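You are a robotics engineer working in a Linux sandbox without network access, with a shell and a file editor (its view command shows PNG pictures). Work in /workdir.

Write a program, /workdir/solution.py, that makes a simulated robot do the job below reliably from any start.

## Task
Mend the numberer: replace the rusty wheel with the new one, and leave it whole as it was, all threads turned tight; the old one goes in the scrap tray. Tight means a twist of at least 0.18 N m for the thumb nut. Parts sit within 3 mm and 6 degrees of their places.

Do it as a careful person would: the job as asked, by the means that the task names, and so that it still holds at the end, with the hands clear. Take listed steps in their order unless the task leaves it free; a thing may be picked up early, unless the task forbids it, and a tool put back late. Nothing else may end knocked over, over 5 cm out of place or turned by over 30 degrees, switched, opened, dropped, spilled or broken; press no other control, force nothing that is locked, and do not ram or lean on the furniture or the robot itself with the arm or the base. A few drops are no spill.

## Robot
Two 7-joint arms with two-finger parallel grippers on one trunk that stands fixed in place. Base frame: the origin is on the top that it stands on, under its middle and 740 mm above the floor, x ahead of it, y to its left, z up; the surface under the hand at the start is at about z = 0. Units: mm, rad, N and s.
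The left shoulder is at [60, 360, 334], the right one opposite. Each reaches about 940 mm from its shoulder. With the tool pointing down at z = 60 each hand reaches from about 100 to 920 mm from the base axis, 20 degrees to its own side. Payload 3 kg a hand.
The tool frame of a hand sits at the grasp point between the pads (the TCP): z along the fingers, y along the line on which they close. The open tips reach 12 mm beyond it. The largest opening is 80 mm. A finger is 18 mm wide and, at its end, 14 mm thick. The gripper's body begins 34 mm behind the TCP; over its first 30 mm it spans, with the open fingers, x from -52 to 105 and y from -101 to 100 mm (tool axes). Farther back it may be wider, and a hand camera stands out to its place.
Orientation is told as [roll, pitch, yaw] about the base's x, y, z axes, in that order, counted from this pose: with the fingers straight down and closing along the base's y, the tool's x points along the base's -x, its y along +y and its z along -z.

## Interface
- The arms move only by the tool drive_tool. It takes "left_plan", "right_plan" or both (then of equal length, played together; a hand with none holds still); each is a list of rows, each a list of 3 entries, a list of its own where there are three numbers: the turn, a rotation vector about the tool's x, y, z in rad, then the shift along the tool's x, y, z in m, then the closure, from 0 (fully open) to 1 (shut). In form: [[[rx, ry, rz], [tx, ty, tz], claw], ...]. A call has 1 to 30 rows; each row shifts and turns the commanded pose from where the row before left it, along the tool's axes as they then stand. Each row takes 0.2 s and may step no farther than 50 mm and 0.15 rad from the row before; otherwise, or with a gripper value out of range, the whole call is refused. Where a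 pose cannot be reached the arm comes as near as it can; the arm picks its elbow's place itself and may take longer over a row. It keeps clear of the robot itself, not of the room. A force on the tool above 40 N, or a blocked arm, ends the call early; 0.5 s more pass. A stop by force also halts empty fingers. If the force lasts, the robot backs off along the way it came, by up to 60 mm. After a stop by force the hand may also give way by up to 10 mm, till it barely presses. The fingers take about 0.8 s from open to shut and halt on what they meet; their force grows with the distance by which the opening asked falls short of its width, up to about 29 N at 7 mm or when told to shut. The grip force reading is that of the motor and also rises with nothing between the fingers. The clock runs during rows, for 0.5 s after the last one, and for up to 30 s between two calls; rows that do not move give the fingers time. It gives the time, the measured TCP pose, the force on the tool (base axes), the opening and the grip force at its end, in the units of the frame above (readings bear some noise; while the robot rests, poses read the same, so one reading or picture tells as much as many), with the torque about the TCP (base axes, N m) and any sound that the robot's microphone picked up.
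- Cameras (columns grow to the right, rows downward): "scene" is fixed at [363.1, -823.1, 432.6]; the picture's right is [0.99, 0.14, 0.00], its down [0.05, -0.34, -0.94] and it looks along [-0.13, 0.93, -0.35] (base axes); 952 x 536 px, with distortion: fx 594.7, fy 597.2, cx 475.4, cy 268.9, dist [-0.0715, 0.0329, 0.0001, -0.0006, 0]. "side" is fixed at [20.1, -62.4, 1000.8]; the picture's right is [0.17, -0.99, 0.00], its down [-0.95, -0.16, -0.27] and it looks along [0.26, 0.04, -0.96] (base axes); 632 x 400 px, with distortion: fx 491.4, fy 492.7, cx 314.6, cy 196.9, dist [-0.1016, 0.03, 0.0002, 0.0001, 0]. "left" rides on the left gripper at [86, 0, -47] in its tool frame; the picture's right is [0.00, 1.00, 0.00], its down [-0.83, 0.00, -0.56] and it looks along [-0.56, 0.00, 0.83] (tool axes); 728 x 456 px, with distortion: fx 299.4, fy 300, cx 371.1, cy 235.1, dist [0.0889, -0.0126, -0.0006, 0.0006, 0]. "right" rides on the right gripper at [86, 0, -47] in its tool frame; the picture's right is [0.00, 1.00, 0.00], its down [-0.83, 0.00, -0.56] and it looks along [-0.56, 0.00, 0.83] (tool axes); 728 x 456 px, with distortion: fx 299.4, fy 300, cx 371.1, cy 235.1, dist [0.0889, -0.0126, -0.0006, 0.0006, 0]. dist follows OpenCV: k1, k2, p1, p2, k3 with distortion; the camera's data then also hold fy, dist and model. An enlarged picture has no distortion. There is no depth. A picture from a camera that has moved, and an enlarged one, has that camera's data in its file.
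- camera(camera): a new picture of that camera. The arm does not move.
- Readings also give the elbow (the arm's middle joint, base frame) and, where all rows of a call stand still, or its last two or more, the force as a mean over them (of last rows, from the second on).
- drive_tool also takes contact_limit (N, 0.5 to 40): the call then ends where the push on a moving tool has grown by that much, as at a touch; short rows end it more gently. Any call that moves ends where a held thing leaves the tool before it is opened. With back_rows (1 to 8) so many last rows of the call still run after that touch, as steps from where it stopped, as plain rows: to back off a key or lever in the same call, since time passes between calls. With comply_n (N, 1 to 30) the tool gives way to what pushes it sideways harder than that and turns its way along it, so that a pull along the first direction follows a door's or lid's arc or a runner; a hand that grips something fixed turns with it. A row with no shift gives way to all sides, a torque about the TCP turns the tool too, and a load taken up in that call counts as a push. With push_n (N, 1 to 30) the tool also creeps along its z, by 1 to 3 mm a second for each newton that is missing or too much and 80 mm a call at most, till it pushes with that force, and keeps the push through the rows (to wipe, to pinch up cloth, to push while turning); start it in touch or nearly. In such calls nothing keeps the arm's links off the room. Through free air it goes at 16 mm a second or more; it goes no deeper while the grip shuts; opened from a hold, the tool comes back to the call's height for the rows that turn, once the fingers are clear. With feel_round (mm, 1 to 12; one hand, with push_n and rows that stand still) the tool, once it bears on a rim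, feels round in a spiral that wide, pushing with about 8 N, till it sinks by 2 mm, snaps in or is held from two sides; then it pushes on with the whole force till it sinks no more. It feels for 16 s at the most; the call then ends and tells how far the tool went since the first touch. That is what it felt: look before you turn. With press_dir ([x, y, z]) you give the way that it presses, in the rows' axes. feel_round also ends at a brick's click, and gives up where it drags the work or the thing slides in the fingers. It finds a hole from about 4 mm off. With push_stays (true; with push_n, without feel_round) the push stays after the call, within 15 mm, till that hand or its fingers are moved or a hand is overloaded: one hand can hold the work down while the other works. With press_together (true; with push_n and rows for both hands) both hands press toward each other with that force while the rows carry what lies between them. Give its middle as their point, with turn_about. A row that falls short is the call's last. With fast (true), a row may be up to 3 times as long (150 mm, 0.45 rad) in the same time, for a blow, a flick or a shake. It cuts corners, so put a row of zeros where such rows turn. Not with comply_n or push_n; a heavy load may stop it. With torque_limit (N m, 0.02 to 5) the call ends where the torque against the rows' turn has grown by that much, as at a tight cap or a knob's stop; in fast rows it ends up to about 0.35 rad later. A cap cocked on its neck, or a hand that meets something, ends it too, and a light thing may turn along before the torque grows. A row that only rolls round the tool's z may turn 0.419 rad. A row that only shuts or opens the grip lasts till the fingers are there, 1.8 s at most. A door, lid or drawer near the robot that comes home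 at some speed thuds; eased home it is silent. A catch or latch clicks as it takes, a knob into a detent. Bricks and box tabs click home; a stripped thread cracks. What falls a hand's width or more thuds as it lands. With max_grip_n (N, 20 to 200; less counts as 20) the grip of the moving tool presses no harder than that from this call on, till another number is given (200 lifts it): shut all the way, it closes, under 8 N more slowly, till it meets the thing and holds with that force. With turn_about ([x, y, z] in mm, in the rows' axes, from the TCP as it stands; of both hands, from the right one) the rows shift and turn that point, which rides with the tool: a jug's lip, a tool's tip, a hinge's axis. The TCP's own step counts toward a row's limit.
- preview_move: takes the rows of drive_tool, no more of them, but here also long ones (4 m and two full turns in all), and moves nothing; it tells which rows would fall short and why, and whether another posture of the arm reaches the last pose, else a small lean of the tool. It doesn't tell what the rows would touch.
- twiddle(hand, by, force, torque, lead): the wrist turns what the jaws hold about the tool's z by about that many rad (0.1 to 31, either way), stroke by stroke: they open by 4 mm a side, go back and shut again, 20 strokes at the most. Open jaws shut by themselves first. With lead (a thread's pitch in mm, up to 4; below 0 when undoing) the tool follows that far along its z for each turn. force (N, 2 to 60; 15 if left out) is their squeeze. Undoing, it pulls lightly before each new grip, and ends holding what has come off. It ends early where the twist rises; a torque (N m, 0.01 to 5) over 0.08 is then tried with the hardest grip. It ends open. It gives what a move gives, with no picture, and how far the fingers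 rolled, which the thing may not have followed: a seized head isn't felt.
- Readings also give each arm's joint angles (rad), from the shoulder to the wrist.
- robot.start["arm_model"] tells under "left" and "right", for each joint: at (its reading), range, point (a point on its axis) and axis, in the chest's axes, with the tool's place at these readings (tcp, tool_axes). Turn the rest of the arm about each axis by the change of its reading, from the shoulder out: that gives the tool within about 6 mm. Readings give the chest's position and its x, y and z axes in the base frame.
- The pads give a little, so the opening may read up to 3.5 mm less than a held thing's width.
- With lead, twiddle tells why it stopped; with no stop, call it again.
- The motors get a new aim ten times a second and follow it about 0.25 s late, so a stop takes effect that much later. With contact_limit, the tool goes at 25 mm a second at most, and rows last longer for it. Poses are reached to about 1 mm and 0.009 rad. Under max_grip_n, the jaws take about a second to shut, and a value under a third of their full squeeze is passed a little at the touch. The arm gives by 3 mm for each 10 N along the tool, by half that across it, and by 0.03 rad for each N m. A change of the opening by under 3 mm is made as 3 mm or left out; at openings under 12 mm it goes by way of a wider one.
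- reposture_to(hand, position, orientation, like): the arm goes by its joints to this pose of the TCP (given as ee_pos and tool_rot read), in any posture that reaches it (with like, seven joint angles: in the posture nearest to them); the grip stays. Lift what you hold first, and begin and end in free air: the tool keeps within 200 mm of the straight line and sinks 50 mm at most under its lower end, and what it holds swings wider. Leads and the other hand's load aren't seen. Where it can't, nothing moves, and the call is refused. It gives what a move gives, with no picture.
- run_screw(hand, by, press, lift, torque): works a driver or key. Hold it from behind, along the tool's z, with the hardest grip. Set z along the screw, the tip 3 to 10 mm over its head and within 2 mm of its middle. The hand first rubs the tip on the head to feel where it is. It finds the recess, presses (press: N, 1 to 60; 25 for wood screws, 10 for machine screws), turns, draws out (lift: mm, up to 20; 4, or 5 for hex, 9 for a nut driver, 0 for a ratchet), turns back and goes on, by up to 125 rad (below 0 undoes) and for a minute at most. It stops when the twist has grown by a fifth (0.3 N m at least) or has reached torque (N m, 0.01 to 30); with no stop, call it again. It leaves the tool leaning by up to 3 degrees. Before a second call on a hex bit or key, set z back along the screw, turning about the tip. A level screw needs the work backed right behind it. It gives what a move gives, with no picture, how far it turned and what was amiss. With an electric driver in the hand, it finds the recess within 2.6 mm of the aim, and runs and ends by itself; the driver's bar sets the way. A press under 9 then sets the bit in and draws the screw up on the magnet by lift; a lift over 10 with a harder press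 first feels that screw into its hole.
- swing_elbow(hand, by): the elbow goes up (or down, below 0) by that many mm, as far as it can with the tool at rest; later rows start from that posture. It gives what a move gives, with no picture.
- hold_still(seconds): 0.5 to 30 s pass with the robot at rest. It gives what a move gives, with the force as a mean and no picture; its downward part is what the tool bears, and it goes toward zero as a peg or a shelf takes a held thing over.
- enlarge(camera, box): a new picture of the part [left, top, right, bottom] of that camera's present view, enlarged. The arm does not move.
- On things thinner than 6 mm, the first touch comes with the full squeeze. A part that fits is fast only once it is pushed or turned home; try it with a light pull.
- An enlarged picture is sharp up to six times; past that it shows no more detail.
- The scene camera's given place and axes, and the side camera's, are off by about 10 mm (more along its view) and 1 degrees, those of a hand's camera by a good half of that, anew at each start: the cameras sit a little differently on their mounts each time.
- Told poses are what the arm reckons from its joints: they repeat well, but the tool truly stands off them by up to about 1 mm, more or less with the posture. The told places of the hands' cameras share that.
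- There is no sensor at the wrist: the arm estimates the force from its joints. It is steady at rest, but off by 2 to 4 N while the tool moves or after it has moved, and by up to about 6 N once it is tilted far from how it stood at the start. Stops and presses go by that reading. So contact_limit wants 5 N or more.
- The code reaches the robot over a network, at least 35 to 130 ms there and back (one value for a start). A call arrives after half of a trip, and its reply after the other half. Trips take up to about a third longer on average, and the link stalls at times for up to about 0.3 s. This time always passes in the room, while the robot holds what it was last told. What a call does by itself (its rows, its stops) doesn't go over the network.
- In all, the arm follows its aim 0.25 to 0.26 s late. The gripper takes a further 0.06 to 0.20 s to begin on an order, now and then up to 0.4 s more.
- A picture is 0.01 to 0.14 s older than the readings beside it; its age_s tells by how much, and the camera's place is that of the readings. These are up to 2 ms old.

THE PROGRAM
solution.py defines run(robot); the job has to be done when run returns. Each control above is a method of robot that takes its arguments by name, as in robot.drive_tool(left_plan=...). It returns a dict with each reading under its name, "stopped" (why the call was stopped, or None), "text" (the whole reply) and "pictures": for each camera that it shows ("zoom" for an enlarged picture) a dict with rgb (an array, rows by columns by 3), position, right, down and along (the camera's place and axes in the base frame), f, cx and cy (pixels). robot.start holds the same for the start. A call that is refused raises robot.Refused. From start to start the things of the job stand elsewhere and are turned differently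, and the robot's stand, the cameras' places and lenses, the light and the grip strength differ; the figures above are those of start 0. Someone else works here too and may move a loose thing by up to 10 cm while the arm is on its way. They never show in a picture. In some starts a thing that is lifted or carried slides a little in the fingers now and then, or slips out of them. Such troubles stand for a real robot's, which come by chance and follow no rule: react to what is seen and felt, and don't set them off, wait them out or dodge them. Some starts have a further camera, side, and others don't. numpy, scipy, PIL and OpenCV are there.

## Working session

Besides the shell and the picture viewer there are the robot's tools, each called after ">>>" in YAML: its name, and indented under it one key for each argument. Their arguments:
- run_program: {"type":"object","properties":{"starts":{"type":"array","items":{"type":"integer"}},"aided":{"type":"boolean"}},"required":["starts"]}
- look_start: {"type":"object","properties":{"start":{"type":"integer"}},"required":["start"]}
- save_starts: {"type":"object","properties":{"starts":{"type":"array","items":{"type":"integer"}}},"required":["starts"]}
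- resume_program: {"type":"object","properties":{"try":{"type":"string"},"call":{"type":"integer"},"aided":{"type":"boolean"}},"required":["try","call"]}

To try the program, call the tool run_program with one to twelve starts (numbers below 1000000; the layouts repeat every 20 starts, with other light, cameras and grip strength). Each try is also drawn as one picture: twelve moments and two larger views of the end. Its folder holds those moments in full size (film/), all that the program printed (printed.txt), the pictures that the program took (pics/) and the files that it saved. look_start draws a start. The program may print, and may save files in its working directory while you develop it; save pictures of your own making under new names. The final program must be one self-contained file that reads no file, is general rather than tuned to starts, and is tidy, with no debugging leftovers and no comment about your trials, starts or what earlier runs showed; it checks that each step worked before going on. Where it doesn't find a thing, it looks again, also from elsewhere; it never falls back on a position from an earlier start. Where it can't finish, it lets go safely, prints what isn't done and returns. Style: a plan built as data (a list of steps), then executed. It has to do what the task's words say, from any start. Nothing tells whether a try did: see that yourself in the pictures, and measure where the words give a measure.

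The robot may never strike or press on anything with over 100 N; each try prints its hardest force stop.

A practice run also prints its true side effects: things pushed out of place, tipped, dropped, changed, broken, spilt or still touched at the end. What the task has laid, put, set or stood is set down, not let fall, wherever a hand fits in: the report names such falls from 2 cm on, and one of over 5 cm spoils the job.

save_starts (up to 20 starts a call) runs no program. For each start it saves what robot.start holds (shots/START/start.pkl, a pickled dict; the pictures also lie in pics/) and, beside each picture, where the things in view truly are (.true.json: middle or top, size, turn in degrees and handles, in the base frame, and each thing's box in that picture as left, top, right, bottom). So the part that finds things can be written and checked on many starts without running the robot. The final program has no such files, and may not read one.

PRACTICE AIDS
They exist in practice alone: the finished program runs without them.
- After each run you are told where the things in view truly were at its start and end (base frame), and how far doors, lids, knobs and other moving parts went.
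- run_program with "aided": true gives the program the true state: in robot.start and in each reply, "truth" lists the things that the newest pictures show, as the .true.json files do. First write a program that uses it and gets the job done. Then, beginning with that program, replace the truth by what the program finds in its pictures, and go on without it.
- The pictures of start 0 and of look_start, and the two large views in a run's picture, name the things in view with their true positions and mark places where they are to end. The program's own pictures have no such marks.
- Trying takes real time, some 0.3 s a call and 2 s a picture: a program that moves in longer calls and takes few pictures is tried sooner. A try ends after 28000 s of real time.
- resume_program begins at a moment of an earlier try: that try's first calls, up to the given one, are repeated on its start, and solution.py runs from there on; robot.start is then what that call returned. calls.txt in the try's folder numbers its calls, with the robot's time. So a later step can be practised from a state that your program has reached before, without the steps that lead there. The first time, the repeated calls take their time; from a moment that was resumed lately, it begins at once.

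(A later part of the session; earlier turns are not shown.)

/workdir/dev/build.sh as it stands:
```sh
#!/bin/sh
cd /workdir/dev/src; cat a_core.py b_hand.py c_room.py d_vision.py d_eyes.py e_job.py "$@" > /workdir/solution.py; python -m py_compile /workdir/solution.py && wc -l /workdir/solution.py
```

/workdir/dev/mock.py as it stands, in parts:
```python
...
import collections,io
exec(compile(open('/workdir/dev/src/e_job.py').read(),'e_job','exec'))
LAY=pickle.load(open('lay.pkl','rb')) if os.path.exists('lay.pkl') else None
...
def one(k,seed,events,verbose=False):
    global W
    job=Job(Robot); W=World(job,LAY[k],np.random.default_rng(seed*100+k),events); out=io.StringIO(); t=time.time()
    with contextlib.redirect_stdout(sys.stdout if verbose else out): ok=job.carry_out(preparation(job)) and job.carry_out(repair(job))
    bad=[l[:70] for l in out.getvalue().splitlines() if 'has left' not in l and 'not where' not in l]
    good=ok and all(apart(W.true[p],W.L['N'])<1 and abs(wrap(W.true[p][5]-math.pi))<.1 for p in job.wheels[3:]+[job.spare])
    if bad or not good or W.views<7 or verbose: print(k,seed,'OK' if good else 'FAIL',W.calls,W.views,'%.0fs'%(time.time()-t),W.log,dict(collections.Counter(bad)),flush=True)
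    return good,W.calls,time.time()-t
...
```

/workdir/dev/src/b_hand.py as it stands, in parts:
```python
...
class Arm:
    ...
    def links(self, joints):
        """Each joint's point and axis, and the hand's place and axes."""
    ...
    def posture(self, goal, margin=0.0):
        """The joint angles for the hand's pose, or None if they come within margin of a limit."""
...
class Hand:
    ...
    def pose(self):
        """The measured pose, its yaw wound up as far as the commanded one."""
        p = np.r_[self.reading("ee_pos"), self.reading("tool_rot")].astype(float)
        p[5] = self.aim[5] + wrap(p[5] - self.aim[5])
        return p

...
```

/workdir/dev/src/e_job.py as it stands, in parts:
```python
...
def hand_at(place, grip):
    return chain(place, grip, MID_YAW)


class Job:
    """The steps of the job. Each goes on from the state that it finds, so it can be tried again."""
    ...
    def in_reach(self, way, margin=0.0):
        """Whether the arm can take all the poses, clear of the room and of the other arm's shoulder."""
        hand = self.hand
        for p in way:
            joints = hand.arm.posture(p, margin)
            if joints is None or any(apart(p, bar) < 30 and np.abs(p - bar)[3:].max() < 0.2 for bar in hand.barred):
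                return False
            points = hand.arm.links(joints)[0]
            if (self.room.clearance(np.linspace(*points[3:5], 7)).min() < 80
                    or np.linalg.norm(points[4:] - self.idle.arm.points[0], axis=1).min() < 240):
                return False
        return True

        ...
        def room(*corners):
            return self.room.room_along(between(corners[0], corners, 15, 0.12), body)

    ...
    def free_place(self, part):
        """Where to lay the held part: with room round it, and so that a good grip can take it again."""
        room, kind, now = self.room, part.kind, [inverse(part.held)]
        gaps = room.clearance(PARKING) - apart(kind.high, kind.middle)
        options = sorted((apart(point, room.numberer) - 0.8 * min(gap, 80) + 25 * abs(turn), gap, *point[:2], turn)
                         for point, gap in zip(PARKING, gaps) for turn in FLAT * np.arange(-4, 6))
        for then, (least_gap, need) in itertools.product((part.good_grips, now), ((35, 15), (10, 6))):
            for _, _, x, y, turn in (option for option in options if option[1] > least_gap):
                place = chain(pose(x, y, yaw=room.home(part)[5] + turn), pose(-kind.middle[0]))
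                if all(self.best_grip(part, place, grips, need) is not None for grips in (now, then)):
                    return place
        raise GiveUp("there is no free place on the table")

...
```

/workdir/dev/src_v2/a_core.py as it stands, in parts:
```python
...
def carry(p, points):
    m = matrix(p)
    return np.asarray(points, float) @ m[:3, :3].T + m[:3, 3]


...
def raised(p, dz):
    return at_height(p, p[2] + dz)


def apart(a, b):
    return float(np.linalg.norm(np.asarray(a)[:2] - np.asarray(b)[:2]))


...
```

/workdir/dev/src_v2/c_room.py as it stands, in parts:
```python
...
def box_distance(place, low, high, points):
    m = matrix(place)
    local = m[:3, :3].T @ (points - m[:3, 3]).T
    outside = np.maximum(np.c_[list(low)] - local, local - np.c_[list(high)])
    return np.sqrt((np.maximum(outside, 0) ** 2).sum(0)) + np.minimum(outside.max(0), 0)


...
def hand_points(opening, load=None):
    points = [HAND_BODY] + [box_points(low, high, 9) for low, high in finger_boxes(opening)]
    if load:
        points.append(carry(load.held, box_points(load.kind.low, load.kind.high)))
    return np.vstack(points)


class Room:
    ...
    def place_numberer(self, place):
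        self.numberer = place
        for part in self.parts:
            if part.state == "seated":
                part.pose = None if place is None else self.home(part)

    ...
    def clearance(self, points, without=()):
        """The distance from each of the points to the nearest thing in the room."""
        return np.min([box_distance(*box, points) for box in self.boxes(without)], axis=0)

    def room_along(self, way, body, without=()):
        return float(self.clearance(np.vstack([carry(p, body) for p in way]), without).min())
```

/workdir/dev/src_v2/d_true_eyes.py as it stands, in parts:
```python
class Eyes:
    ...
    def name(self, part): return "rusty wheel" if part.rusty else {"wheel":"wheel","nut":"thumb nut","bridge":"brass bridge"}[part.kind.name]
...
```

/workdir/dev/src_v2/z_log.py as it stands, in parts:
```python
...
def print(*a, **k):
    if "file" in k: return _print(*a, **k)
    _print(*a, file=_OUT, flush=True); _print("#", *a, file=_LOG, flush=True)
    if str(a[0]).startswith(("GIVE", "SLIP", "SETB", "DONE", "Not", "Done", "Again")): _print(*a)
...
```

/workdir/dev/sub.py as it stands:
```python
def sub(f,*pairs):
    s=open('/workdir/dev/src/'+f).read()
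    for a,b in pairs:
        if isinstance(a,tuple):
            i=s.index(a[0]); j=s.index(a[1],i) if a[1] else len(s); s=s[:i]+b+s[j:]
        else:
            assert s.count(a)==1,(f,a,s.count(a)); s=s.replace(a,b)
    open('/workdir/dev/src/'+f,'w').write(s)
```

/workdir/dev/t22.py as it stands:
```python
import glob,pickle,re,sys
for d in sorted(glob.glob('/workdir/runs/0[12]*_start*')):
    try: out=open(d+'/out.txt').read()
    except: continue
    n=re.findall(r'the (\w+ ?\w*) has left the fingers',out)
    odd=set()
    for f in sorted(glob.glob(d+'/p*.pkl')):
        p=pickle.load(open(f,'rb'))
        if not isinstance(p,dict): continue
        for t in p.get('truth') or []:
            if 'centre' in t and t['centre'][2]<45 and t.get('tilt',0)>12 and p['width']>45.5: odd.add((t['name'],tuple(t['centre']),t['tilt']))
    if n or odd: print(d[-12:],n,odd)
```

```bash
cd /workdir/dev; cat > e1.py <<'E'
from sub import sub
sub('e_job.py',
('''        hand = self.hand
        for p in way:
            joints''','''        hand, shoulder = self.hand, (pose(*self.idle.arm.points[0]), (0, -90, -400), (0, 90, 0))
        for p in way:
            joints'''),
('''            points = hand.arm.links(joints)[0]
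            if (self.room.clearance(np.linspace(*points[3:5], 7)).min() < 80
                    or np.linalg.norm(points[4:] - self.idle.arm.points[0], axis=1).min() < 240):
''','''            forearm = np.linspace(*hand.arm.links(joints)[0][3:5], 7)
            if self.room.clearance(forearm).min() < 80 or box_distance(*shoulder, forearm)[-1] < 195:
'''))
E
python e1.py; export OMP_NUM_THREADS=1; (timeout 570 python mock.py 3 3 7 > m0.txt &  timeout 570 python mock.py 3 0 3 > m1.txt; wait); cut -c1-330 m0.txt m1.txt
```

```text
6 3 FAIL 156 8 5s [('slip', 'bridge', [371.9, -190.5, 4.7]), ('slip', 'wheel 3', [335.0, -75.0, -3.1]), ('moved', 'wheel 3', [255.4, -20.0, 4.7])] {'Again, as there is no clear way for the hand.': 6, 'Not done, as there is no clear way for the hand: scrap the rusty wheel': 1}
12 3 FAIL 188 8 7s [('moved', 'new wheel', [100.4, -221.4, 4.4])] {'Again, as there is no room to take the new wheel.': 7, 'Not done, as there is no room to take the new wheel: put on the new wh': 1}
6 5 FAIL 281 8 6s [('slip', 'bridge', [410.7, -225.3, 0.2]), ('moved', 'bridge', [438.2, -199.9, 4.9])] {'Again, as there is no room to take the bridge.': 6, 'Not done, as there is no room to take the bridge: put on the bridge; p': 1}
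8 5 FAIL 320 8 7s [('moved', 'wheel 4', [400.3, 162.2, 1.8]), ('slip', 'bridge', [399.0, -227.1, 2.4]), ('slip', 'bridge', [425.5, -198.3, 4.9])] {'Again, as there is no room to take the bridge.': 6, 'Not done, as there is no room to take the bridge: put on the bridge; p': 1}
10 5 FAIL 194 8 7s [('slip', 'thumb nut', [339.3, -189.4, 3.0]), ('moved', 'new wheel', [92.3, -125.3, 2.4])] {'Again, as there is no room to take the new wheel.': 7, 'Not done, as there is no room to take the new wheel: put on the new wh': 1}
18 5 FAIL 309 8 7s [('moved', 'wheel 4', [445.6, 136.7, 0.2]), ('slip', 'wheel 4', [408.2, 89.9, 0.3]), ('moved', 'bridge', [203.8, -250.9, 4.2])] {'Again, as there is no room to take the bridge.': 7, 'Not done, as there is no room to take the bridge: put on the bridge; p': 1}
mean [  0.93 272.01   4.52] max [  1.   376.    27.35]
0 0 FAIL 247 8 5s [('moved', 'bridge', [217.4, -250.7, 4.2])] {'Again, as there is no room to take the bridge.': 7, 'Not done, as there is no room to take the bridge: put on the bridge; p': 1}
1 0 FAIL 256 8 4s [('moved', 'bridge', [164.4, -264.5, 5.3])] {'Again, as there is no room to take the bridge.': 7, 'Not done, as there is no room to take the bridge: put on the bridge; p': 1}
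19 0 FAIL 258 7 16s [('moved', 'wheel 4', [148.9, -236.6, 3.2])] {'Again, as there is no room to take the wheel 4.': 7, 'Not done, as there is no room to take the wheel 4: put on the wheel 4;': 1}
1 1 FAIL 293 8 6s [('moved', 'wheel 4', [221.6, -24.0, 4.2]), ('moved', 'wheel 4', [237.5, -99.8, 4.1]), ('moved', 'bridge', [172.4, -240.1, 2.4])] {'Again, as there is no room to take the bridge.': 7, 'Not done, as there is no room to take the bridge: put on the bridge; p': 1}
12 1 FAIL 188 8 7s [('moved', 'new wheel', [161.2, -253.3, 5.5])] {'Again, as there is no room to take the new wheel.': 7, 'Not done, as there is no room to take the new wheel: put on the new wh': 1}
13 1 FAIL 249 8 4s [('moved', 'bridge', [221.2, -231.0, 5.1])] {'Again, as there is no room to take the bridge.': 7, 'Not done, as there is no room to take the bridge: put on the bridge; p': 1}
mean [  0.9  274.42   4.7 ] max [  1.   414.    18.21]
```

```bash
cd /workdir/dev; cat > t23.py <<'E'
import mock; from mock import *
def show(k,name,place):
    job=Job(Robot); L=LAY[k]; R=job.room; R.place_numberer(L['N']); R.tray=L['tray']; R.leaflet=L['leaflet']
    for q in job.wheels[3:]+[job.nut,job.bridge]: q.state='lost'
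    p=getattr(job,name); p.state='loose'; p.pose=place; body=hand_points(p.kind.opening); print(k,name,place)
    for g in p.kind.grips:
        if name=='bridge' and abs(g[0]-21)>5: continue
        way=[raised(hand_at(p.pose,g),dz) for dz in (0,10,25,50,90,140)]
        r=R.room_along(way,body,[p]); o=[]
        for w in way[::5]:
            q=job.hand.arm.posture(w,-9)
            if q is None: o.append(None); continue
            P=job.hand.arm.links(q)[0]; o.append((round(R.clearance(np.linspace(*P[3:5],7)).min()),round(box_distance(pose(60,-360,334),(0,-90,-400),(0,90,0),P[4:5])[0]),q[3:].round(1).tolist()))
        if r>-30 and None not in o: print('  ',way[0][[4,5]],round(r),o)
show(0,'bridge',pose(217.4,-250.7,yaw=4.2)); show(13,'bridge',pose(221,-231,yaw=5.1)); show(12,'spare',pose(161,-253,yaw=5.5))
print(Job(Robot).hand.arm.limits.T)
E
python t23.py | cut -c1-150
```

```text
0 bridge [ 217.4 -250.7    0.     0.     0.     4.2]
   [ 0.   -2.08] -16 [(111, 154, [1.8, 0.0, 0.6, -0.7]), (112, 156, [1.8, -0.0, 0.8, -0.7])]
   [0.   1.06] -16 [(111, 154, [1.8, 0.0, 0.6, 2.4]), (112, 156, [1.8, -0.0, 0.8, 2.4])]
   [ 0.2  -2.08] -28 [(103, 130, [1.6, -0.2, 0.8, -0.6]), (101, 132, [1.7, -0.2, 1.0, -0.6])]
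   [0.2  1.06] 4 [(109, 163, [1.9, 0.4, 0.4, 2.1]), (116, 174, [2.0, 0.2, 0.6, 2.2])]
   [0.4  1.06] 22 [(103, 156, [1.9, 1.0, 0.3, 1.5]), (115, 181, [2.0, 0.6, 0.5, 1.8])]
   [0.66 1.06] 34 [(115, 171, [1.9, 1.6, 0.4, 0.9]), (118, 188, [2.0, 1.3, 0.5, 1.3])]
   [-0.25 -2.08] 10 [(108, 162, [1.9, 0.5, 0.3, -1.2]), (116, 177, [2.0, 0.3, 0.5, -1.0])]
13 bridge [ 221.  -231.     0.     0.     0.     5.1]
   [ 0.   -1.18] 1 [(123, 179, [1.8, 0.0, 0.5, 0.1]), (124, 181, [1.9, -0.0, 0.8, 0.1])]
   [ 0.   -4.32] 1 [(123, 179, [1.8, 0.0, 0.5, -3.0]), (124, 181, [1.9, -0.0, 0.8, -3.0])]
   [ 0.2  -1.18] 1 [(127, 172, [1.7, 0.0, 0.9, 0.1]), (126, 177, [1.7, 0.0, 1.1, 0.1])]
   [ 0.2  -4.32] 1 [(125, 199, [2.0, -0.1, 0.2, -2.9]), (123, 196, [2.1, -0.1, 0.5, -3.0])]
   [ 0.4  -1.18] 3 [(127, 177, [1.4, 0.0, 1.2, 0.1]), (128, 184, [1.4, 0.0, 1.4, 0.1])]
   [ 0.66 -1.18] 9 [(130, 198, [0.9, 0.1, 1.7, 0.1]), (130, 203, [1.0, 0.1, 1.8, 0.1])]
   [ 0.66 -4.32] 2 [(61, 220, [2.1, 0.2, -0.5, -3.2]), (81, 194, [2.3, 0.6, -0.3, -3.6])]
   [-0.25 -1.18] 1 [(128, 207, [2.0, -0.2, 0.2, 0.3]), (124, 201, [2.1, -0.1, 0.4, 0.2])]
   [-0.25 -4.32] 1 [(127, 172, [1.6, 0.0, 0.9, -3.1]), (126, 178, [1.6, 0.0, 1.2, -3.0])]
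12 spare [ 161.  -253.     0.     0.     0.     5.5]
   [0.   0.16] -22 [(89, 135, [1.9, 0.0, 0.5, 1.6]), (89, 138, [1.9, -0.0, 0.8, 1.6])]
   [0.   1.42] -22 [(89, 135, [1.9, 0.0, 0.5, 2.8]), (89, 138, [1.9, -0.0, 0.8, 2.8])]
   [ 0.   -2.98] -22 [(89, 135, [1.9, 0.0, 0.5, -1.6]), (89, 138, [1.9, -0.0, 0.8, -1.6])]
   [ 0.   -2.35] -13 [(89, 135, [1.9, 0.0, 0.5, -0.9]), (89, 138, [1.9, -0.0, 0.8, -0.9])]
   [ 0.   -1.73] -22 [(89, 135, [1.9, 0.0, 0.5, -0.3]), (89, 138, [1.9, -0.0, 0.8, -0.3])]
   [ 0.2  -0.47] -29 [(98, 133, [1.8, 0.2, 0.7, 0.7]), (102, 143, [1.8, 0.2, 1.0, 0.8])]
   [0.2  0.16] -9 [(97, 142, [1.9, 0.4, 0.6, 1.2]), (102, 153, [1.9, 0.3, 0.8, 1.3])]
   [0.2  1.42] -9 [(86, 156, [2.0, 0.3, 0.2, 2.6]), (92, 164, [2.1, 0.1, 0.5, 2.7])]
   [ 0.2  -2.35] -27 [(80, 106, [1.8, -0.2, 0.7, -0.7]), (77, 109, [1.8, -0.2, 0.9, -0.8])]
   [ 0.4  -0.47] -18 [(114, 148, [1.6, 0.4, 1.0, 0.6]), (117, 160, [1.7, 0.3, 1.2, 0.7])]
   [0.4  0.16] -5 [(110, 157, [1.8, 0.6, 0.7, 1.0]), (117, 172, [1.9, 0.5, 0.9, 1.1])]
   [0.4  0.79] -22 [(90, 146, [2.0, 1.0, 0.4, 1.3]), (103, 171, [2.1, 0.7, 0.5, 1.6])]
   [0.4  1.42] -1 [(56, 130, [2.0, 1.2, 0.1, 1.8]), (79, 176, [2.2, 0.5, 0.2, 2.4])]
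   [ 0.4  -4.24] -23 [(122, 196, [2.0, -1.2, 0.1, -1.8]), (100, 193, [2.2, -0.5, 0.2, -2.4])]
   [ 0.66 -0.47] -7 [(131, 186, [1.4, 0.5, 1.3, 0.5]), (136, 194, [1.5, 0.5, 1.5, 0.6])]
   [0.66 0.16] -1 [(136, 192, [1.7, 0.9, 0.9, 0.8]), (141, 204, [1.8, 0.8, 1.1, 0.9])]
   [0.66 0.79] -6 [(107, 167, [1.9, 1.4, 0.5, 0.8]), (114, 186, [2.1, 1.2, 0.6, 1.2])]
   [0.66 1.42] 3 [(73, 116, [1.9, 2.2, 0.2, 0.7]), (59, 144, [2.1, 1.7, 0.1, 1.3])]
   [ 0.66 -4.24] -11 [(107, 159, [1.9, -2.3, 0.2, -0.7]), (121, 200, [2.1, -1.7, 0.1, -1.3])]
   [-0.25 -3.61] -26 [(102, 135, [1.7, 0.3, 0.8, -2.5]), (107, 146, [1.8, 0.2, 1.0, -2.4])]
   [-0.25 -2.98] -3 [(100, 145, [1.9, 0.5, 0.6, -2.0]), (105, 157, [1.9, 0.3, 0.8, -1.9])]
   [-0.25 -2.35] 2 [(89, 147, [2.0, 0.6, 0.4, -1.5]), (99, 163, [2.0, 0.4, 0.6, -1.3])]
   [-0.25 -1.73] -6 [(79, 156, [2.0, 0.4, 0.2, -0.7]), (90, 169, [2.1, 0.2, 0.4, -0.5])]
[[-2.86 -1.73 -2.86  0.1  -2.86  0.1  -3.65]
 [ 2.86  1.73  2.86  3.04  2.86  3.12  2.08]]
```

```bash
cd /workdir/dev; cat > e1.py <<'E'
from sub import sub
sub('e_job.py',
('''        options = sorted((apart(point, room.numberer) - 0.8 * min(gap, 80) + 25 * abs(turn), gap, *point[:2], turn)
''','''        options = sorted((apart(point, room.numberer) - 0.8 * min(gap, 80) + 25 * abs(turn)
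                          - 2 * min(apart(point, self.idle.arm.points[0]), 330), gap, *point[:2], turn)
'''))
E
python e1.py; cat > t20.py <<'E'
import mock; from mock import *
f=Job.free_place; P=[]
def g(self,part):
    p=f(self,part); P.append((part.name[0]+part.name[-1],)+tuple(int(v) for v in carry(p,part.kind.middle)[:2].round())); return p
Job.free_place=g
for k in range(20):
    P.clear(); r=one(k,0,0); print(k,LAY[k]['N'][:2].round(),*['%s %d,%d |'%p for p in P],'%.0fs'%r[2])
E
OMP_NUM_THREADS=1 python t20.py
```

```text
0 [285. -75.] tt 360,-225 | be 360,-325 | w5 210,125 | w4 535,225 | nl 235,-225 | 4s
1 [335. -75.] tt 360,-225 | be 410,-325 | w5 260,100 | w4 185,0 | nl 185,-150 | 4s
2 [335. -75.] tt 235,-100 | be 410,-225 | w5 360,75 | w4 210,50 | nl 385,-325 | 3s
3 [385. -75.] tt 285,-75 | be 385,-225 | w5 260,25 | w4 360,75 | nl 460,-300 | 3s
4 [335. -75.] tt 360,-225 | be 435,-300 | w5 335,75 | w4 210,50 | nl 185,-150 | 4s
5 [385. -75.] tt 385,-225 | be 460,-300 | w5 260,0 | w4 360,100 | nl 210,-125 | 5s
6 [335. -75.] tt 235,-100 | be 385,-225 | w5 385,-325 | w4 410,300 | nl 260,-225 | 3s
7 [335. -75.] tt 235,-100 | be 385,-225 | w5 385,100 | w4 210,50 | nl 360,-325 | 5s
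8 [285. -75.] tt 410,-175 | be 385,-275 | w5 260,100 | w4 385,75 | nl 285,-225 | 6s
9 [385. -75.] tt 285,-75 | be 310,-225 | w5 260,25 | w4 185,-50 | nl 435,-225 | 2s
10 [335. -75.] tt 360,-225 | be 360,-325 | w5 285,75 | w4 185,0 | nl 185,-150 | 6s
11 [385. -25.] tt 285,-75 | be 385,-175 | w5 260,25 | w4 335,125 | nl 485,-225 | 2s
12 [285. -25.] tt 335,-175 | be 360,-275 | w5 260,150 | w4 160,175 | nl 235,-175 | nl 235,-175 | 6s
13 [385. -75.] tt 285,-75 | be 410,-325 | w5 260,25 | w4 360,100 | nl 360,-225 | 3s
14 [385. -25.] tt 285,-75 | be 385,-175 | w5 260,25 | w4 485,125 | nl 385,-275 | 2s
15 [385. -25.] tt 285,-75 | be 410,-175 | w5 260,25 | w4 510,125 | nl 385,-275 | 2s
16 [385. -25.] tt 285,-75 | be 460,-300 | w5 260,25 | w4 260,125 | nl 385,-175 | 3s
17 [385. -25.] tt 285,-75 | be 385,-175 | w5 260,25 | w4 435,150 | nl 385,-275 | 2s
18 [385. -75.] tt 285,-75 | be 460,75 | w5 260,25 | w4 185,-50 | nl 385,-225 | 2s
19 [235.  25.] tt 285,-150 | be 260,-250 | w5 210,225 | w4 485,300 | nl 185,-125 | nl 185,-125 | 8s
```

```bash
cd /workdir/dev; ./build.sh z_log.py
```

```text
1464 /workdir/solution.py
```

>>> run_program:
  starts: [4,5,6,9,10,14,15,16,17,18,7]
  aided: true

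```text
start 4: the program ran to its end; ended at 830 s after 390 calls; force stops 0; side effects: none; picture: runs/028_start4/film.png
truly, at the start (base frame, mm): wheel middle [335.0, -75.0, 36.0], turned -90.0 degrees; wheel middle [335.0, -75.0, 48.0], turned -90.0 degrees; wheel middle [159.0, -87.0, 6.0], turned -33.0 degrees; wheel middle [335.0, -75.0, 72.0], turned -90.0 degrees; wheel middle [335.0, -75.0, 84.0], turned -90.0 degrees; brass bridge middle [356.0, -75.0, 96.0], turned -90.0 degrees; thumb nut middle [335.0, -75.0, 108.0], turned -90.0 degrees; rusty wheel middle [335.0, -75.0, 60.0], turned -90.0 degrees; scrap tray top [253.0, 229.0, 4.0], turned -118.0 degrees; numberer leaflet middle [585.0, -65.0, 133.0], turned -81.0 degrees
truly, at the end (base frame, mm): wheel middle [335.0, -75.0, 36.0], turned -90.0 degrees; wheel middle [335.0, -75.0, 48.0], turned -90.0 degrees; wheel middle [335.0, -75.0, 60.0], turned -90.0 degrees; wheel middle [335.0, -75.0, 72.0], turned -90.0 degrees; wheel middle [335.0, -75.0, 84.0], turned -91.0 degrees; brass bridge middle [356.0, -75.0, 96.0], turned -90.0 degrees; thumb nut middle [335.0, -75.0, 108.0], turned -34.0 degrees; rusty wheel middle [259.0, 226.0, 10.0], turned 7.0 degrees; scrap tray top [253.0, 229.0, 4.0], turned -118.0 degrees; numberer leaflet middle [585.0, -65.0, 133.0], turned -81.0 degrees; scrap tray middle [253.0, 229.0, 16.0], turned -118.0 degrees
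Again, as the wheel 3 has left the fingers.
Again, as the wheel 3 has left the fingers.
Done: the numberer is mended and the rusty wheel lies in the scrap tray.

start 5: the program ran to its end; ended at 1035 s after 542 calls; force stops 0; side effects: none; picture: runs/028_start5/film.png
truly, at the start (base frame, mm): wheel middle [385.0, -75.0, 36.0], turned -90.0 degrees; wheel middle [385.0, -75.0, 48.0], turned -90.0 degrees; wheel middle [229.0, -129.0, 6.0], turned 16.0 degrees; wheel middle [385.0, -75.0, 72.0], turned -90.0 degrees; wheel middle [385.0, -75.0, 84.0], turned -90.0 degrees; brass bridge middle [406.0, -75.0, 96.0], turned -90.0 degrees; thumb nut middle [385.0, -75.0, 108.0], turned -90.0 degrees; rusty wheel middle [385.0, -75.0, 60.0], turned -90.0 degrees; scrap tray top [486.0, 193.0, 4.0], turned -53.0 degrees; numberer leaflet middle [660.0, -145.0, 133.0], turned -93.0 degrees; scrap tray middle [486.0, 193.0, 16.0], turned -53.0 degrees
truly, at the end (base frame, mm): wheel middle [385.0, -75.0, 36.0], turned -90.0 degrees; wheel middle [385.0, -75.0, 48.0], turned -90.0 degrees; wheel middle [385.0, -75.0, 60.0], turned -90.0 degrees; wheel middle [385.0, -75.0, 72.0], turned -90.0 degrees; wheel middle [385.0, -75.0, 84.0], turned -90.0 degrees; brass bridge middle [406.0, -75.0, 96.0], turned -90.0 degrees; thumb nut middle [385.0, -75.0, 108.0], turned -24.0 degrees; rusty wheel middle [481.0, 193.0, 10.0], turned 50.0 degrees; scrap tray top [486.0, 193.0, 4.0], turned -53.0 degrees; scrap tray middle [486.0, 193.0, 16.0], turned -53.0 degrees; numberer leaflet middle [660.0, -145.0, 133.0], turned -93.0 degrees
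Again, as the thumb nut is not where it was.
Again, as the thumb nut could not be taken the right way round.
Done: the numberer is mended and the rusty wheel lies in the scrap tray.

start 6: the program ran to its end; ended at 802 s after 349 calls; force stops 0; side effects: none; picture: runs/028_start6/film.png
truly, at the start (base frame, mm): wheel middle [335.0, -75.0, 36.0], turned -90.0 degrees; wheel middle [335.0, -75.0, 48.0], turned -90.0 degrees; wheel middle [256.0, -203.0, 6.0], turned 120.0 degrees; wheel middle [335.0, -75.0, 72.0], turned -90.0 degrees; wheel middle [335.0, -75.0, 84.0], turned -90.0 degrees; brass bridge middle [356.0, -75.0, 96.0], turned -90.0 degrees; thumb nut middle [335.0, -75.0, 108.0], turned -90.0 degrees; rusty wheel middle [335.0, -75.0, 60.0], turned -90.0 degrees; scrap tray top [266.0, 165.0, 4.0], turned -107.0 degrees; numberer leaflet middle [576.0, -57.0, 133.0], turned -79.0 degrees
truly, at the end (base frame, mm): wheel middle [335.0, -75.0, 36.0], turned -90.0 degrees; wheel middle [335.0, -75.0, 48.0], turned -90.0 degrees; wheel middle [335.0, -75.0, 60.0], turned -89.0 degrees; wheel middle [335.0, -75.0, 72.0], turned -90.0 degrees; wheel middle [335.0, -75.0, 84.0], turned -90.0 degrees; brass bridge middle [356.0, -75.0, 96.0], turned -90.0 degrees; thumb nut middle [335.0, -75.0, 108.0], turned -120.0 degrees; rusty wheel middle [263.0, 167.0, 10.0], turned 7.0 degrees; scrap tray top [266.0, 165.0, 4.0], turned -107.0 degrees; numberer leaflet middle [576.0, -57.0, 133.0], turned -79.0 degrees; scrap tray middle [266.0, 165.0, 16.0], turned -107.0 degrees
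Again, as the bridge is not where it was.
Done: the numberer is mended and the rusty wheel lies in the scrap tray.

start 9: the program ran to its end; ended at 756 s after 332 calls; force stops 0; side effects: none; picture: runs/028_start9/film.png
truly, at the start (base frame, mm): wheel middle [385.0, -75.0, 36.0], turned -90.0 degrees; wheel middle [385.0, -75.0, 48.0], turned -90.0 degrees; wheel middle [420.0, -253.0, 6.0], turned 101.0 degrees; wheel middle [385.0, -75.0, 72.0], turned -90.0 degrees; wheel middle [385.0, -75.0, 84.0], turned -90.0 degrees; brass bridge middle [406.0, -75.0, 96.0], turned -90.0 degrees; thumb nut middle [385.0, -75.0, 108.0], turned -90.0 degrees; rusty wheel middle [385.0, -75.0, 60.0], turned -90.0 degrees; scrap tray top [307.0, 196.0, 4.0], turned -72.0 degrees; numberer leaflet middle [635.0, -61.0, 133.0], turned -83.0 degrees; scrap tray middle [307.0, 196.0, 16.0], turned -72.0 degrees
truly, at the end (base frame, mm): wheel middle [385.0, -75.0, 36.0], turned -90.0 degrees; wheel middle [385.0, -75.0, 48.0], turned -90.0 degrees; wheel middle [385.0, -75.0, 60.0], turned -90.0 degrees; wheel middle [385.0, -75.0, 72.0], turned -90.0 degrees; wheel middle [385.0, -75.0, 84.0], turned -90.0 degrees; brass bridge middle [407.0, -75.0, 96.0], turned -90.0 degrees; thumb nut middle [385.0, -75.0, 108.0], turned -82.0 degrees; rusty wheel middle [302.0, 198.0, 10.0], turned 21.0 degrees; scrap tray top [307.0, 196.0, 4.0], turned -72.0 degrees; numberer leaflet middle [635.0, -61.0, 133.0], turned -83.0 degrees; scrap tray middle [307.0, 196.0, 16.0], turned -72.0 degrees
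Done: the numberer is mended and the rusty wheel lies in the scrap tray.

start 10: the program ran to its end; ended at 634 s after 346 calls; force stops 0; side effects: none; picture: runs/028_start10/film.png
truly, at the start (base frame, mm): wheel middle [335.0, -75.0, 36.0], turned -90.0 degrees; wheel middle [335.0, -75.0, 48.0], turned -90.0 degrees; wheel middle [199.0, -150.0, 6.0], turned 82.0 degrees; wheel middle [335.0, -75.0, 72.0], turned -90.0 degrees; wheel middle [335.0, -75.0, 84.0], turned -90.0 degrees; brass bridge middle [356.0, -75.0, 96.0], turned -90.0 degrees; thumb nut middle [335.0, -75.0, 108.0], turned -90.0 degrees; rusty wheel middle [335.0, -75.0, 60.0], turned -90.0 degrees; scrap tray top [336.0, 218.0, 4.0], turned -122.0 degrees; numberer leaflet middle [589.0, -114.0, 133.0], turned -101.0 degrees; scrap tray middle [336.0, 218.0, 16.0], turned -122.0 degrees
truly, at the end (base frame, mm): wheel middle [335.0, -75.0, 36.0], turned -90.0 degrees; wheel middle [335.0, -75.0, 48.0], turned -90.0 degrees; wheel middle [335.0, -75.0, 60.0], turned -90.0 degrees; wheel middle [335.0, -75.0, 72.0], turned -90.0 degrees; wheel middle [335.0, -76.0, 84.0], turned -90.0 degrees; brass bridge middle [363.0, -261.0, 5.0], turned -79.0 degrees; thumb nut middle [360.0, -225.0, 9.0], turned 73.0 degrees; rusty wheel middle [334.0, 220.0, 10.0], turned 7.0 degrees; scrap tray top [336.0, 218.0, 4.0], turned -122.0 degrees; numberer leaflet middle [589.0, -114.0, 133.0], turned -101.0 degrees; scrap tray middle [336.0, 218.0, 16.0], turned -122.0 degrees
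Again, as the bridge has left the fingers.
Again, as the wheel 5 has left the fingers.
Again, as there is no room to take the bridge.
Again, as there is no room to take the bridge.
Again, as -0.15124999999999988 is not a number from 0 to 1.
Again, as -0.15124999999999988 is not a number from 0 to 1.
Again, as -0.15124999999999988 is not a number from 0 to 1.
Again, as -0.15124999999999988 is not a number from 0 to 1.
Again, as -0.15124999999999988 is not a number from 0 to 1.
Again, as -0.15124999999999988 is not a number from 0 to 1.
Not done, as -0.15124999999999988 is not a number from 0 to 1: put on the bridge; put on the thumb nut; tighten the thumb nut

start 14: the program ran to its end; ended at 771 s after 314 calls; force stops 0; side effects: none; picture: runs/028_start14/film.png
truly, at the start (base frame, mm): wheel middle [385.0, -25.0, 36.0], turned -90.0 degrees; wheel middle [385.0, -25.0, 48.0], turned -90.0 degrees; wheel middle [271.0, -181.0, 6.0], turned 59.0 degrees; wheel middle [385.0, -25.0, 72.0], turned -90.0 degrees; wheel middle [385.0, -25.0, 84.0], turned -90.0 degrees; brass bridge middle [406.0, -25.0, 96.0], turned -90.0 degrees; thumb nut middle [385.0, -25.0, 108.0], turned -90.0 degrees; rusty wheel middle [385.0, -25.0, 60.0], turned -90.0 degrees; scrap tray top [330.0, 210.0, 4.0], turned -85.0 degrees; numberer leaflet middle [638.0, -17.0, 133.0], turned -100.0 degrees
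truly, at the end (base frame, mm): wheel middle [385.0, -25.0, 36.0], turned -90.0 degrees; wheel middle [385.0, -25.0, 48.0], turned -90.0 degrees; wheel middle [385.0, -25.0, 60.0], turned -90.0 degrees; wheel middle [385.0, -25.0, 72.0], turned -90.0 degrees; wheel middle [385.0, -25.0, 84.0], turned -90.0 degrees; brass bridge middle [406.0, -25.0, 96.0], turned -90.0 degrees; thumb nut middle [385.0, -25.0, 108.0], turned -120.0 degrees; rusty wheel middle [324.0, 210.0, 10.0], turned 8.0 degrees; scrap tray top [330.0, 210.0, 4.0], turned -85.0 degrees; numberer leaflet middle [638.0, -17.0, 133.0], turned -100.0 degrees; scrap tray middle [330.0, 210.0, 16.0], turned -85.0 degrees
Done: the numberer is mended and the rusty wheel lies in the scrap tray.

start 15: the program ran to its end; ended at 1259 s after 843 calls; force stops 0; side effects: none; picture: runs/028_start15/film.png
truly, at the start (base frame, mm): wheel middle [385.0, -25.0, 36.0], turned -90.0 degrees; wheel middle [385.0, -25.0, 48.0], turned -90.0 degrees; wheel middle [288.0, -171.0, 6.0], turned -156.0 degrees; wheel middle [385.0, -25.0, 72.0], turned -90.0 degrees; wheel middle [385.0, -25.0, 84.0], turned -90.0 degrees; brass bridge middle [406.0, -25.0, 96.0], turned -90.0 degrees; thumb nut middle [385.0, -25.0, 108.0], turned -90.0 degrees; rusty wheel middle [385.0, -25.0, 60.0], turned -90.0 degrees; scrap tray top [323.0, 166.0, 4.0], turned -105.0 degrees; numberer leaflet middle [658.0, -46.0, 133.0], turned -96.0 degrees
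truly, at the end (base frame, mm): 
Again, as the new wheel has left the fingers.
Again, as the new wheel is not where it was.
Again, as the wheel 5 has left the fingers.
Again, as the wheel 5 has left the fingers.
Again, as the wheel 5 could not be taken the right way round.
Again, as the wheel 5 could not be taken the right way round.
Again, as the wheel 5 could not be taken the right way round.
Again, as the wheel 5 could not be taken the right way round.
Again, as the wheel 5 could not be taken the right way round.
Again, as the wheel 5 could not be taken the right way round.
Not done, as the wheel 5 could not be taken the right way round: put on the wheel 5; put on the bridge; put on the thumb nut; tighten the thumb nut

start 16: the program ran to its end; ended at 819 s after 394 calls; force stops 0; side effects: none; picture: runs/028_start16/film.png
truly, at the start (base frame, mm): wheel middle [385.0, -25.0, 36.0], turned -90.0 degrees; wheel middle [385.0, -25.0, 48.0], turned -90.0 degrees; wheel middle [367.0, -228.0, 6.0], turned -72.0 degrees; wheel middle [385.0, -25.0, 72.0], turned -90.0 degrees; wheel middle [385.0, -25.0, 84.0], turned -90.0 degrees; brass bridge middle [406.0, -25.0, 96.0], turned -90.0 degrees; thumb nut middle [385.0, -25.0, 108.0], turned -90.0 degrees; rusty wheel middle [385.0, -25.0, 60.0], turned -90.0 degrees; scrap tray top [373.0, 234.0, 4.0], turned -108.0 degrees; scrap tray middle [373.0, 234.0, 16.0], turned -108.0 degrees; numberer leaflet middle [653.0, 42.0, 133.0], turned -90.0 degrees
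truly, at the end (base frame, mm): wheel middle [385.0, -25.0, 36.0], turned -90.0 degrees; wheel middle [385.0, -25.0, 48.0], turned -90.0 degrees; wheel middle [385.0, -25.0, 60.0], turned -90.0 degrees; wheel middle [385.0, -25.0, 72.0], turned -91.0 degrees; wheel middle [385.0, -25.0, 84.0], turned -90.0 degrees; brass bridge middle [407.0, -25.0, 96.0], turned -90.0 degrees; thumb nut middle [385.0, -25.0, 108.0], turned 4.0 degrees; rusty wheel middle [370.0, 237.0, 10.0], turned 7.0 degrees; scrap tray top [373.0, 234.0, 4.0], turned -108.0 degrees; numberer leaflet middle [653.0, 42.0, 133.0], turned -90.0 degrees; scrap tray middle [373.0, 234.0, 16.0], turned -108.0 degrees
Again, as the new wheel has left the fingers.
Done: the numberer is mended and the rusty wheel lies in the scrap tray.

start 17: the program ran to its end; ended at 742 s after 321 calls; force stops 0; side effects: none; picture: runs/028_start17/film.png
truly, at the start (base frame, mm): wheel middle [385.0, -25.0, 36.0], turned -90.0 degrees; wheel middle [385.0, -25.0, 48.0], turned -90.0 degrees; wheel middle [258.0, -230.0, 6.0], turned 126.0 degrees; wheel middle [385.0, -25.0, 72.0], turned -90.0 degrees; wheel middle [385.0, -25.0, 84.0], turned -90.0 degrees; brass bridge middle [406.0, -25.0, 96.0], turned -90.0 degrees; thumb nut middle [385.0, -25.0, 108.0], turned -90.0 degrees; rusty wheel middle [385.0, -25.0, 60.0], turned -90.0 degrees; scrap tray top [308.0, 239.0, 4.0], turned -121.0 degrees; numberer leaflet middle [638.0, -47.0, 133.0], turned -98.0 degrees; scrap tray middle [308.0, 239.0, 16.0], turned -121.0 degrees
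truly, at the end (base frame, mm): wheel middle [385.0, -25.0, 36.0], turned -90.0 degrees; wheel middle [385.0, -25.0, 48.0], turned -90.0 degrees; wheel middle [385.0, -25.0, 60.0], turned -90.0 degrees; wheel middle [385.0, -25.0, 72.0], turned -90.0 degrees; wheel middle [385.0, -25.0, 84.0], turned -90.0 degrees; brass bridge middle [406.0, -25.0, 96.0], turned -90.0 degrees; thumb nut middle [385.0, -25.0, 108.0], turned -116.0 degrees; rusty wheel middle [304.0, 241.0, 10.0], turned 7.0 degrees; scrap tray top [308.0, 239.0, 4.0], turned -121.0 degrees; numberer leaflet middle [638.0, -47.0, 133.0], turned -98.0 degrees; scrap tray middle [308.0, 239.0, 16.0], turned -121.0 degrees
Done: the numberer is mended and the rusty wheel lies in the scrap tray.

start 18: the program ran to its end; ended at 887 s after 424 calls; force stops 0; side effects: none; picture: runs/028_start18/film.png
truly, at the start (base frame, mm): wheel middle [385.0, -75.0, 36.0], turned -90.0 degrees; wheel middle [385.0, -75.0, 48.0], turned -90.0 degrees; wheel middle [392.0, -203.0, 6.0], turned -26.0 degrees; wheel middle [385.0, -75.0, 72.0], turned -90.0 degrees; wheel middle [385.0, -75.0, 84.0], turned -90.0 degrees; brass bridge middle [406.0, -75.0, 96.0], turned -90.0 degrees; thumb nut middle [385.0, -75.0, 108.0], turned -90.0 degrees; rusty wheel middle [385.0, -75.0, 60.0], turned -90.0 degrees; scrap tray top [281.0, 212.0, 4.0], turned -64.0 degrees; numberer leaflet middle [654.0, -184.0, 133.0], turned -97.0 degrees; scrap tray middle [281.0, 212.0, 16.0], turned -64.0 degrees
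truly, at the end (base frame, mm): wheel middle [385.0, -75.0, 36.0], turned -90.0 degrees; wheel middle [385.0, -75.0, 48.0], turned -90.0 degrees; wheel middle [385.0, -75.0, 60.0], turned -90.0 degrees; wheel middle [385.0, -75.0, 72.0], turned -90.0 degrees; wheel middle [385.0, -76.0, 84.0], turned -90.0 degrees; brass bridge middle [406.0, -75.0, 96.0], turned -90.0 degrees; thumb nut middle [385.0, -75.0, 108.0], turned -88.0 degrees; rusty wheel middle [276.0, 213.0, 10.0], turned 36.0 degrees; scrap tray top [281.0, 212.0, 4.0], turned -64.0 degrees; scrap tray middle [281.0, 212.0, 16.0], turned -64.0 degrees; numberer leaflet middle [654.0, -184.0, 133.0], turned -97.0 degrees
Again, as the wheel 4 has left the fingers.
Again, as the bridge did not go onto the spindle.
Again, as the bridge has left the fingers.
Done: the numberer is mended and the rusty wheel lies in the scrap tray.

start 7: the program ran to its end; ended at 772 s after 324 calls; force stops 0; side effects: none; picture: runs/028_start7/film.png
truly, at the start (base frame, mm): wheel middle [335.0, -75.0, 36.0], turned -90.0 degrees; wheel middle [335.0, -75.0, 48.0], turned -90.0 degrees; wheel middle [270.0, -228.0, 6.0], turned 45.0 degrees; wheel middle [335.0, -75.0, 72.0], turned -90.0 degrees; wheel middle [335.0, -75.0, 84.0], turned -90.0 degrees; brass bridge middle [356.0, -75.0, 96.0], turned -90.0 degrees; thumb nut middle [335.0, -75.0, 108.0], turned -90.0 degrees; rusty wheel middle [335.0, -75.0, 60.0], turned -90.0 degrees; scrap tray top [217.0, 212.0, 4.0], turned -87.0 degrees; numberer leaflet middle [571.0, -116.0, 133.0], turned -95.0 degrees
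truly, at the end (base frame, mm): wheel middle [335.0, -75.0, 36.0], turned -90.0 degrees; wheel middle [335.0, -75.0, 48.0], turned -90.0 degrees; wheel middle [335.0, -75.0, 60.0], turned -90.0 degrees; wheel middle [335.0, -75.0, 72.0], turned -90.0 degrees; wheel middle [335.0, -75.0, 84.0], turned -90.0 degrees; brass bridge middle [356.0, -75.0, 96.0], turned -90.0 degrees; thumb nut middle [335.0, -75.0, 108.0], turned -112.0 degrees; rusty wheel middle [216.0, 212.0, 10.0], turned 36.0 degrees; scrap tray top [217.0, 212.0, 4.0], turned -87.0 degrees; numberer leaflet middle [571.0, -116.0, 133.0], turned -95.0 degrees; scrap tray middle [217.0, 212.0, 16.0], turned -87.0 degrees
Done: the numberer is mended and the rusty wheel lies in the scrap tray.
```

```bash
cd /workdir/dev; python t22.py | tail -7; cd ..; echo; sed -n '/wheel 5 has left/,$p' runs/028_start15/out.txt | grep -v "STEP back_off\|STEP locate\|find_tray" | cut -c1-120 | head -75
```

```text
s/026_start3 ['wheel 5', 'wheel 5', 'thumb nut'] set()
s/026_start7 ['wheel 4', 'new wheel'] set()
/028_start10 ['bridge', 'wheel 5'] set()
/028_start15 ['new wheel', 'wheel 5', 'wheel 5'] {('wheel', (384.0, -274.0, 6.0), 180), ('wheel', (383.0, -273.0, 6.0), 180), ('wheel', (385.0, -274.0, 6.0), 180), ('wheel', (233.0, 23.0, 6.0), 180), ('wheel', (382.0, -274.0, 6.0), 180), ('wheel', (384.0, -272.0, 6.0), 180), ('wheel', (385.0, -271.0, 6.0), 180), ('wheel', (384.0, -273.0, 6.0), 180), ('wheel', (384.0, -275.0, 6.0), 180), ('wheel', (385.0, -272.0, 6.0), 180), ('wheel', (383.0, -277.0, 6.0), 180), ('wheel', (387.0, -273.0, 6.0), 180), ('wheel', (385.0, -273.0, 6.0), 180)}
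/028_start16 ['new wheel'] set()
/028_start18 ['wheel 4', 'bridge'] set()
s/028_start4 ['wheel 3', 'wheel 3'] set()

Again, as the wheel 5 has left the fingers.
STEP fit ('wheel 5', 'lost', '') 563.4
   pic 51 on_spindle
   fit [384.9  -25.05  69.04  -0.02  -0.04  -2.93] 0.83 from [385.99 -25.39  78.    -3.14]
   fit [384.87 -24.22  89.18  -0.    -0.08  -3.12] 0.22 from [385.99 -25.39  90.    -3.14]
   pic 52 locate
   pic 53 search
   fit [233.64  22.21   0.02   0.     0.    -0.01] 0.83 from [231.  24.   0.   0.]
STEP pick ('wheel 5', 'loose', 'unread') 575.6
   pic 54 sight
   fit [233.68  22.88   0.05  -0.     0.    -0.06] 0.66 from [233.64  22.21   0.02  -0.01]
STEP park ('wheel 5', 'held', 'unread') 593.5
   pic 55 in_hand
   digits 0 0 [0. 0.]
   in_hand True [ 3.24  0.28 -1.13 -6.25  0.    0.  ] unread
   pic 56 sight
   fit [ 384.54 -277.71    0.08   -0.      0.      2.48] 0.66 from [ 385.   -275.      0.      2.52]
STEP pick ('wheel 5', 'loose', 'unread') 613.2
   pic 57 sight
   fit [ 384.34 -277.45    0.26    0.      0.      2.32] 0.65 from [ 384.54 -277.71    0.      2.48]
STEP park ('wheel 5', 'held', 'unread') 631.1
   pic 58 in_hand
   in_hand False [0. 0. 0. 0. 0. 0.] unread
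   pic 59 sight
   fit [ 385.18 -274.94    0.37    0.      0.     -3.28] 0.64 from [ 385.   -275.      0.     -3.14]
STEP pick ('wheel 5', 'loose', 'unread') 643.8
   pic 60 sight
   fit [ 385.14 -274.55    0.32    0.      0.     -3.43] 0.65 from [ 385.18 -274.94    0.     -3.28]
Again, as the wheel 5 has left the fingers.
STEP fit ('wheel 5', 'lost', 'unread') 666.1
   pic 61 on_spindle
   fit [385.23 -25.19  68.82  -0.    -0.03  -2.97] 0.81 from [385.99 -25.39  78.    -3.14]
   fit [385.41 -24.48  86.88  -0.01   0.    -3.09] 0.28 from [385.99 -25.39  90.    -3.14]
   pic 62 locate
   pic 63 search
   fit [ 383.09 -274.98    0.08   -0.      0.      0.24] 0.72 from [ 384. -282.    0.    0.]
STEP pick ('wheel 5', 'loose', 'unread') 675.4
   pic 64 sight
   fit [ 382.42 -274.57    0.53   -0.      0.      0.39] 0.62 from [ 383.09 -274.98    0.08    0.24]
STEP park ('wheel 5', 'held', 'unread') 694.6
   pic 65 in_hand
   in_hand False [0. 0. 0. 0. 0. 0.] unread
   pic 66 sight
   fit [ 385.32 -275.87    0.25   -0.      0.      2.27] 0.61 from [ 385.   -275.      0.      2.52]
STEP pick ('wheel 5', 'loose', 'unread') 711.9
   pic 67 sight
   fit [ 385.15 -275.48    0.18    0.      0.      2.36] 0.63 from [ 385.32 -275.87    0.      2.27]
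STEP park ('wheel 5', 'held', 'unread') 728.4
   pic 68 in_hand
   digits 2 7 [0.16 0.22]
   in_hand True [ 3.22  0.2  -0.23  5.38  3.9   0.18] unread
   pic 69 sight
   fit [ 384.3  -273.32    0.18    0.      0.     -3.06] 0.62 from [ 385.   -275.      0.     -3.14]
STEP pick ('wheel 5', 'loose', 'unread') 739.8
   pic 70 sight
   fit [ 384.5  -273.72    0.16    0.      0.     -3.19] 0.64 from [ 384.3  -273.32    0.     -3.06]
STEP park ('wheel 5', 'held', 'unread') 751.1
   pic 71 in_hand
   digits 2 2 [0.24 0.33]
   in_hand True [ 3.22  0.21 -0.4   6.57  0.    0.  ] unread
   pic 72 sight
   fit [ 385.56 -272.87    0.23    0.     -0.     -2.89] 0.65 from [ 385.   -275.      0.     -3.14]
STEP pick ('wheel 5', 'loose', 'unread') 760.8
   pic 73 sight
   fit [ 385.69 -273.01    0.29    0.     -0.     -3.03] 0.63 from [ 385.56 -272.87    0.     -2.89]
STEP park ('wheel 5', 'held', 'unread') 772.3
   pic 74 in_hand
   digits 2 2 [0.19 0.27]
   in_hand True [ 2.45  0.17  0.07  5.23 -3.79 -0.17] unread
   pic 75 sight
   fit [ 386.43 -273.76    0.27    0.     -0.     -2.98] 0.62 from [ 385.   -275.      0.     -3.14]
Again, as the wheel 5 could not be taken the right way round.
STEP fit ('wheel 5', 'loose', 'unread') 791.7
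STEP pick ('wheel 5', 'loose', 'unread') 791.7
   pic 76 sight
```

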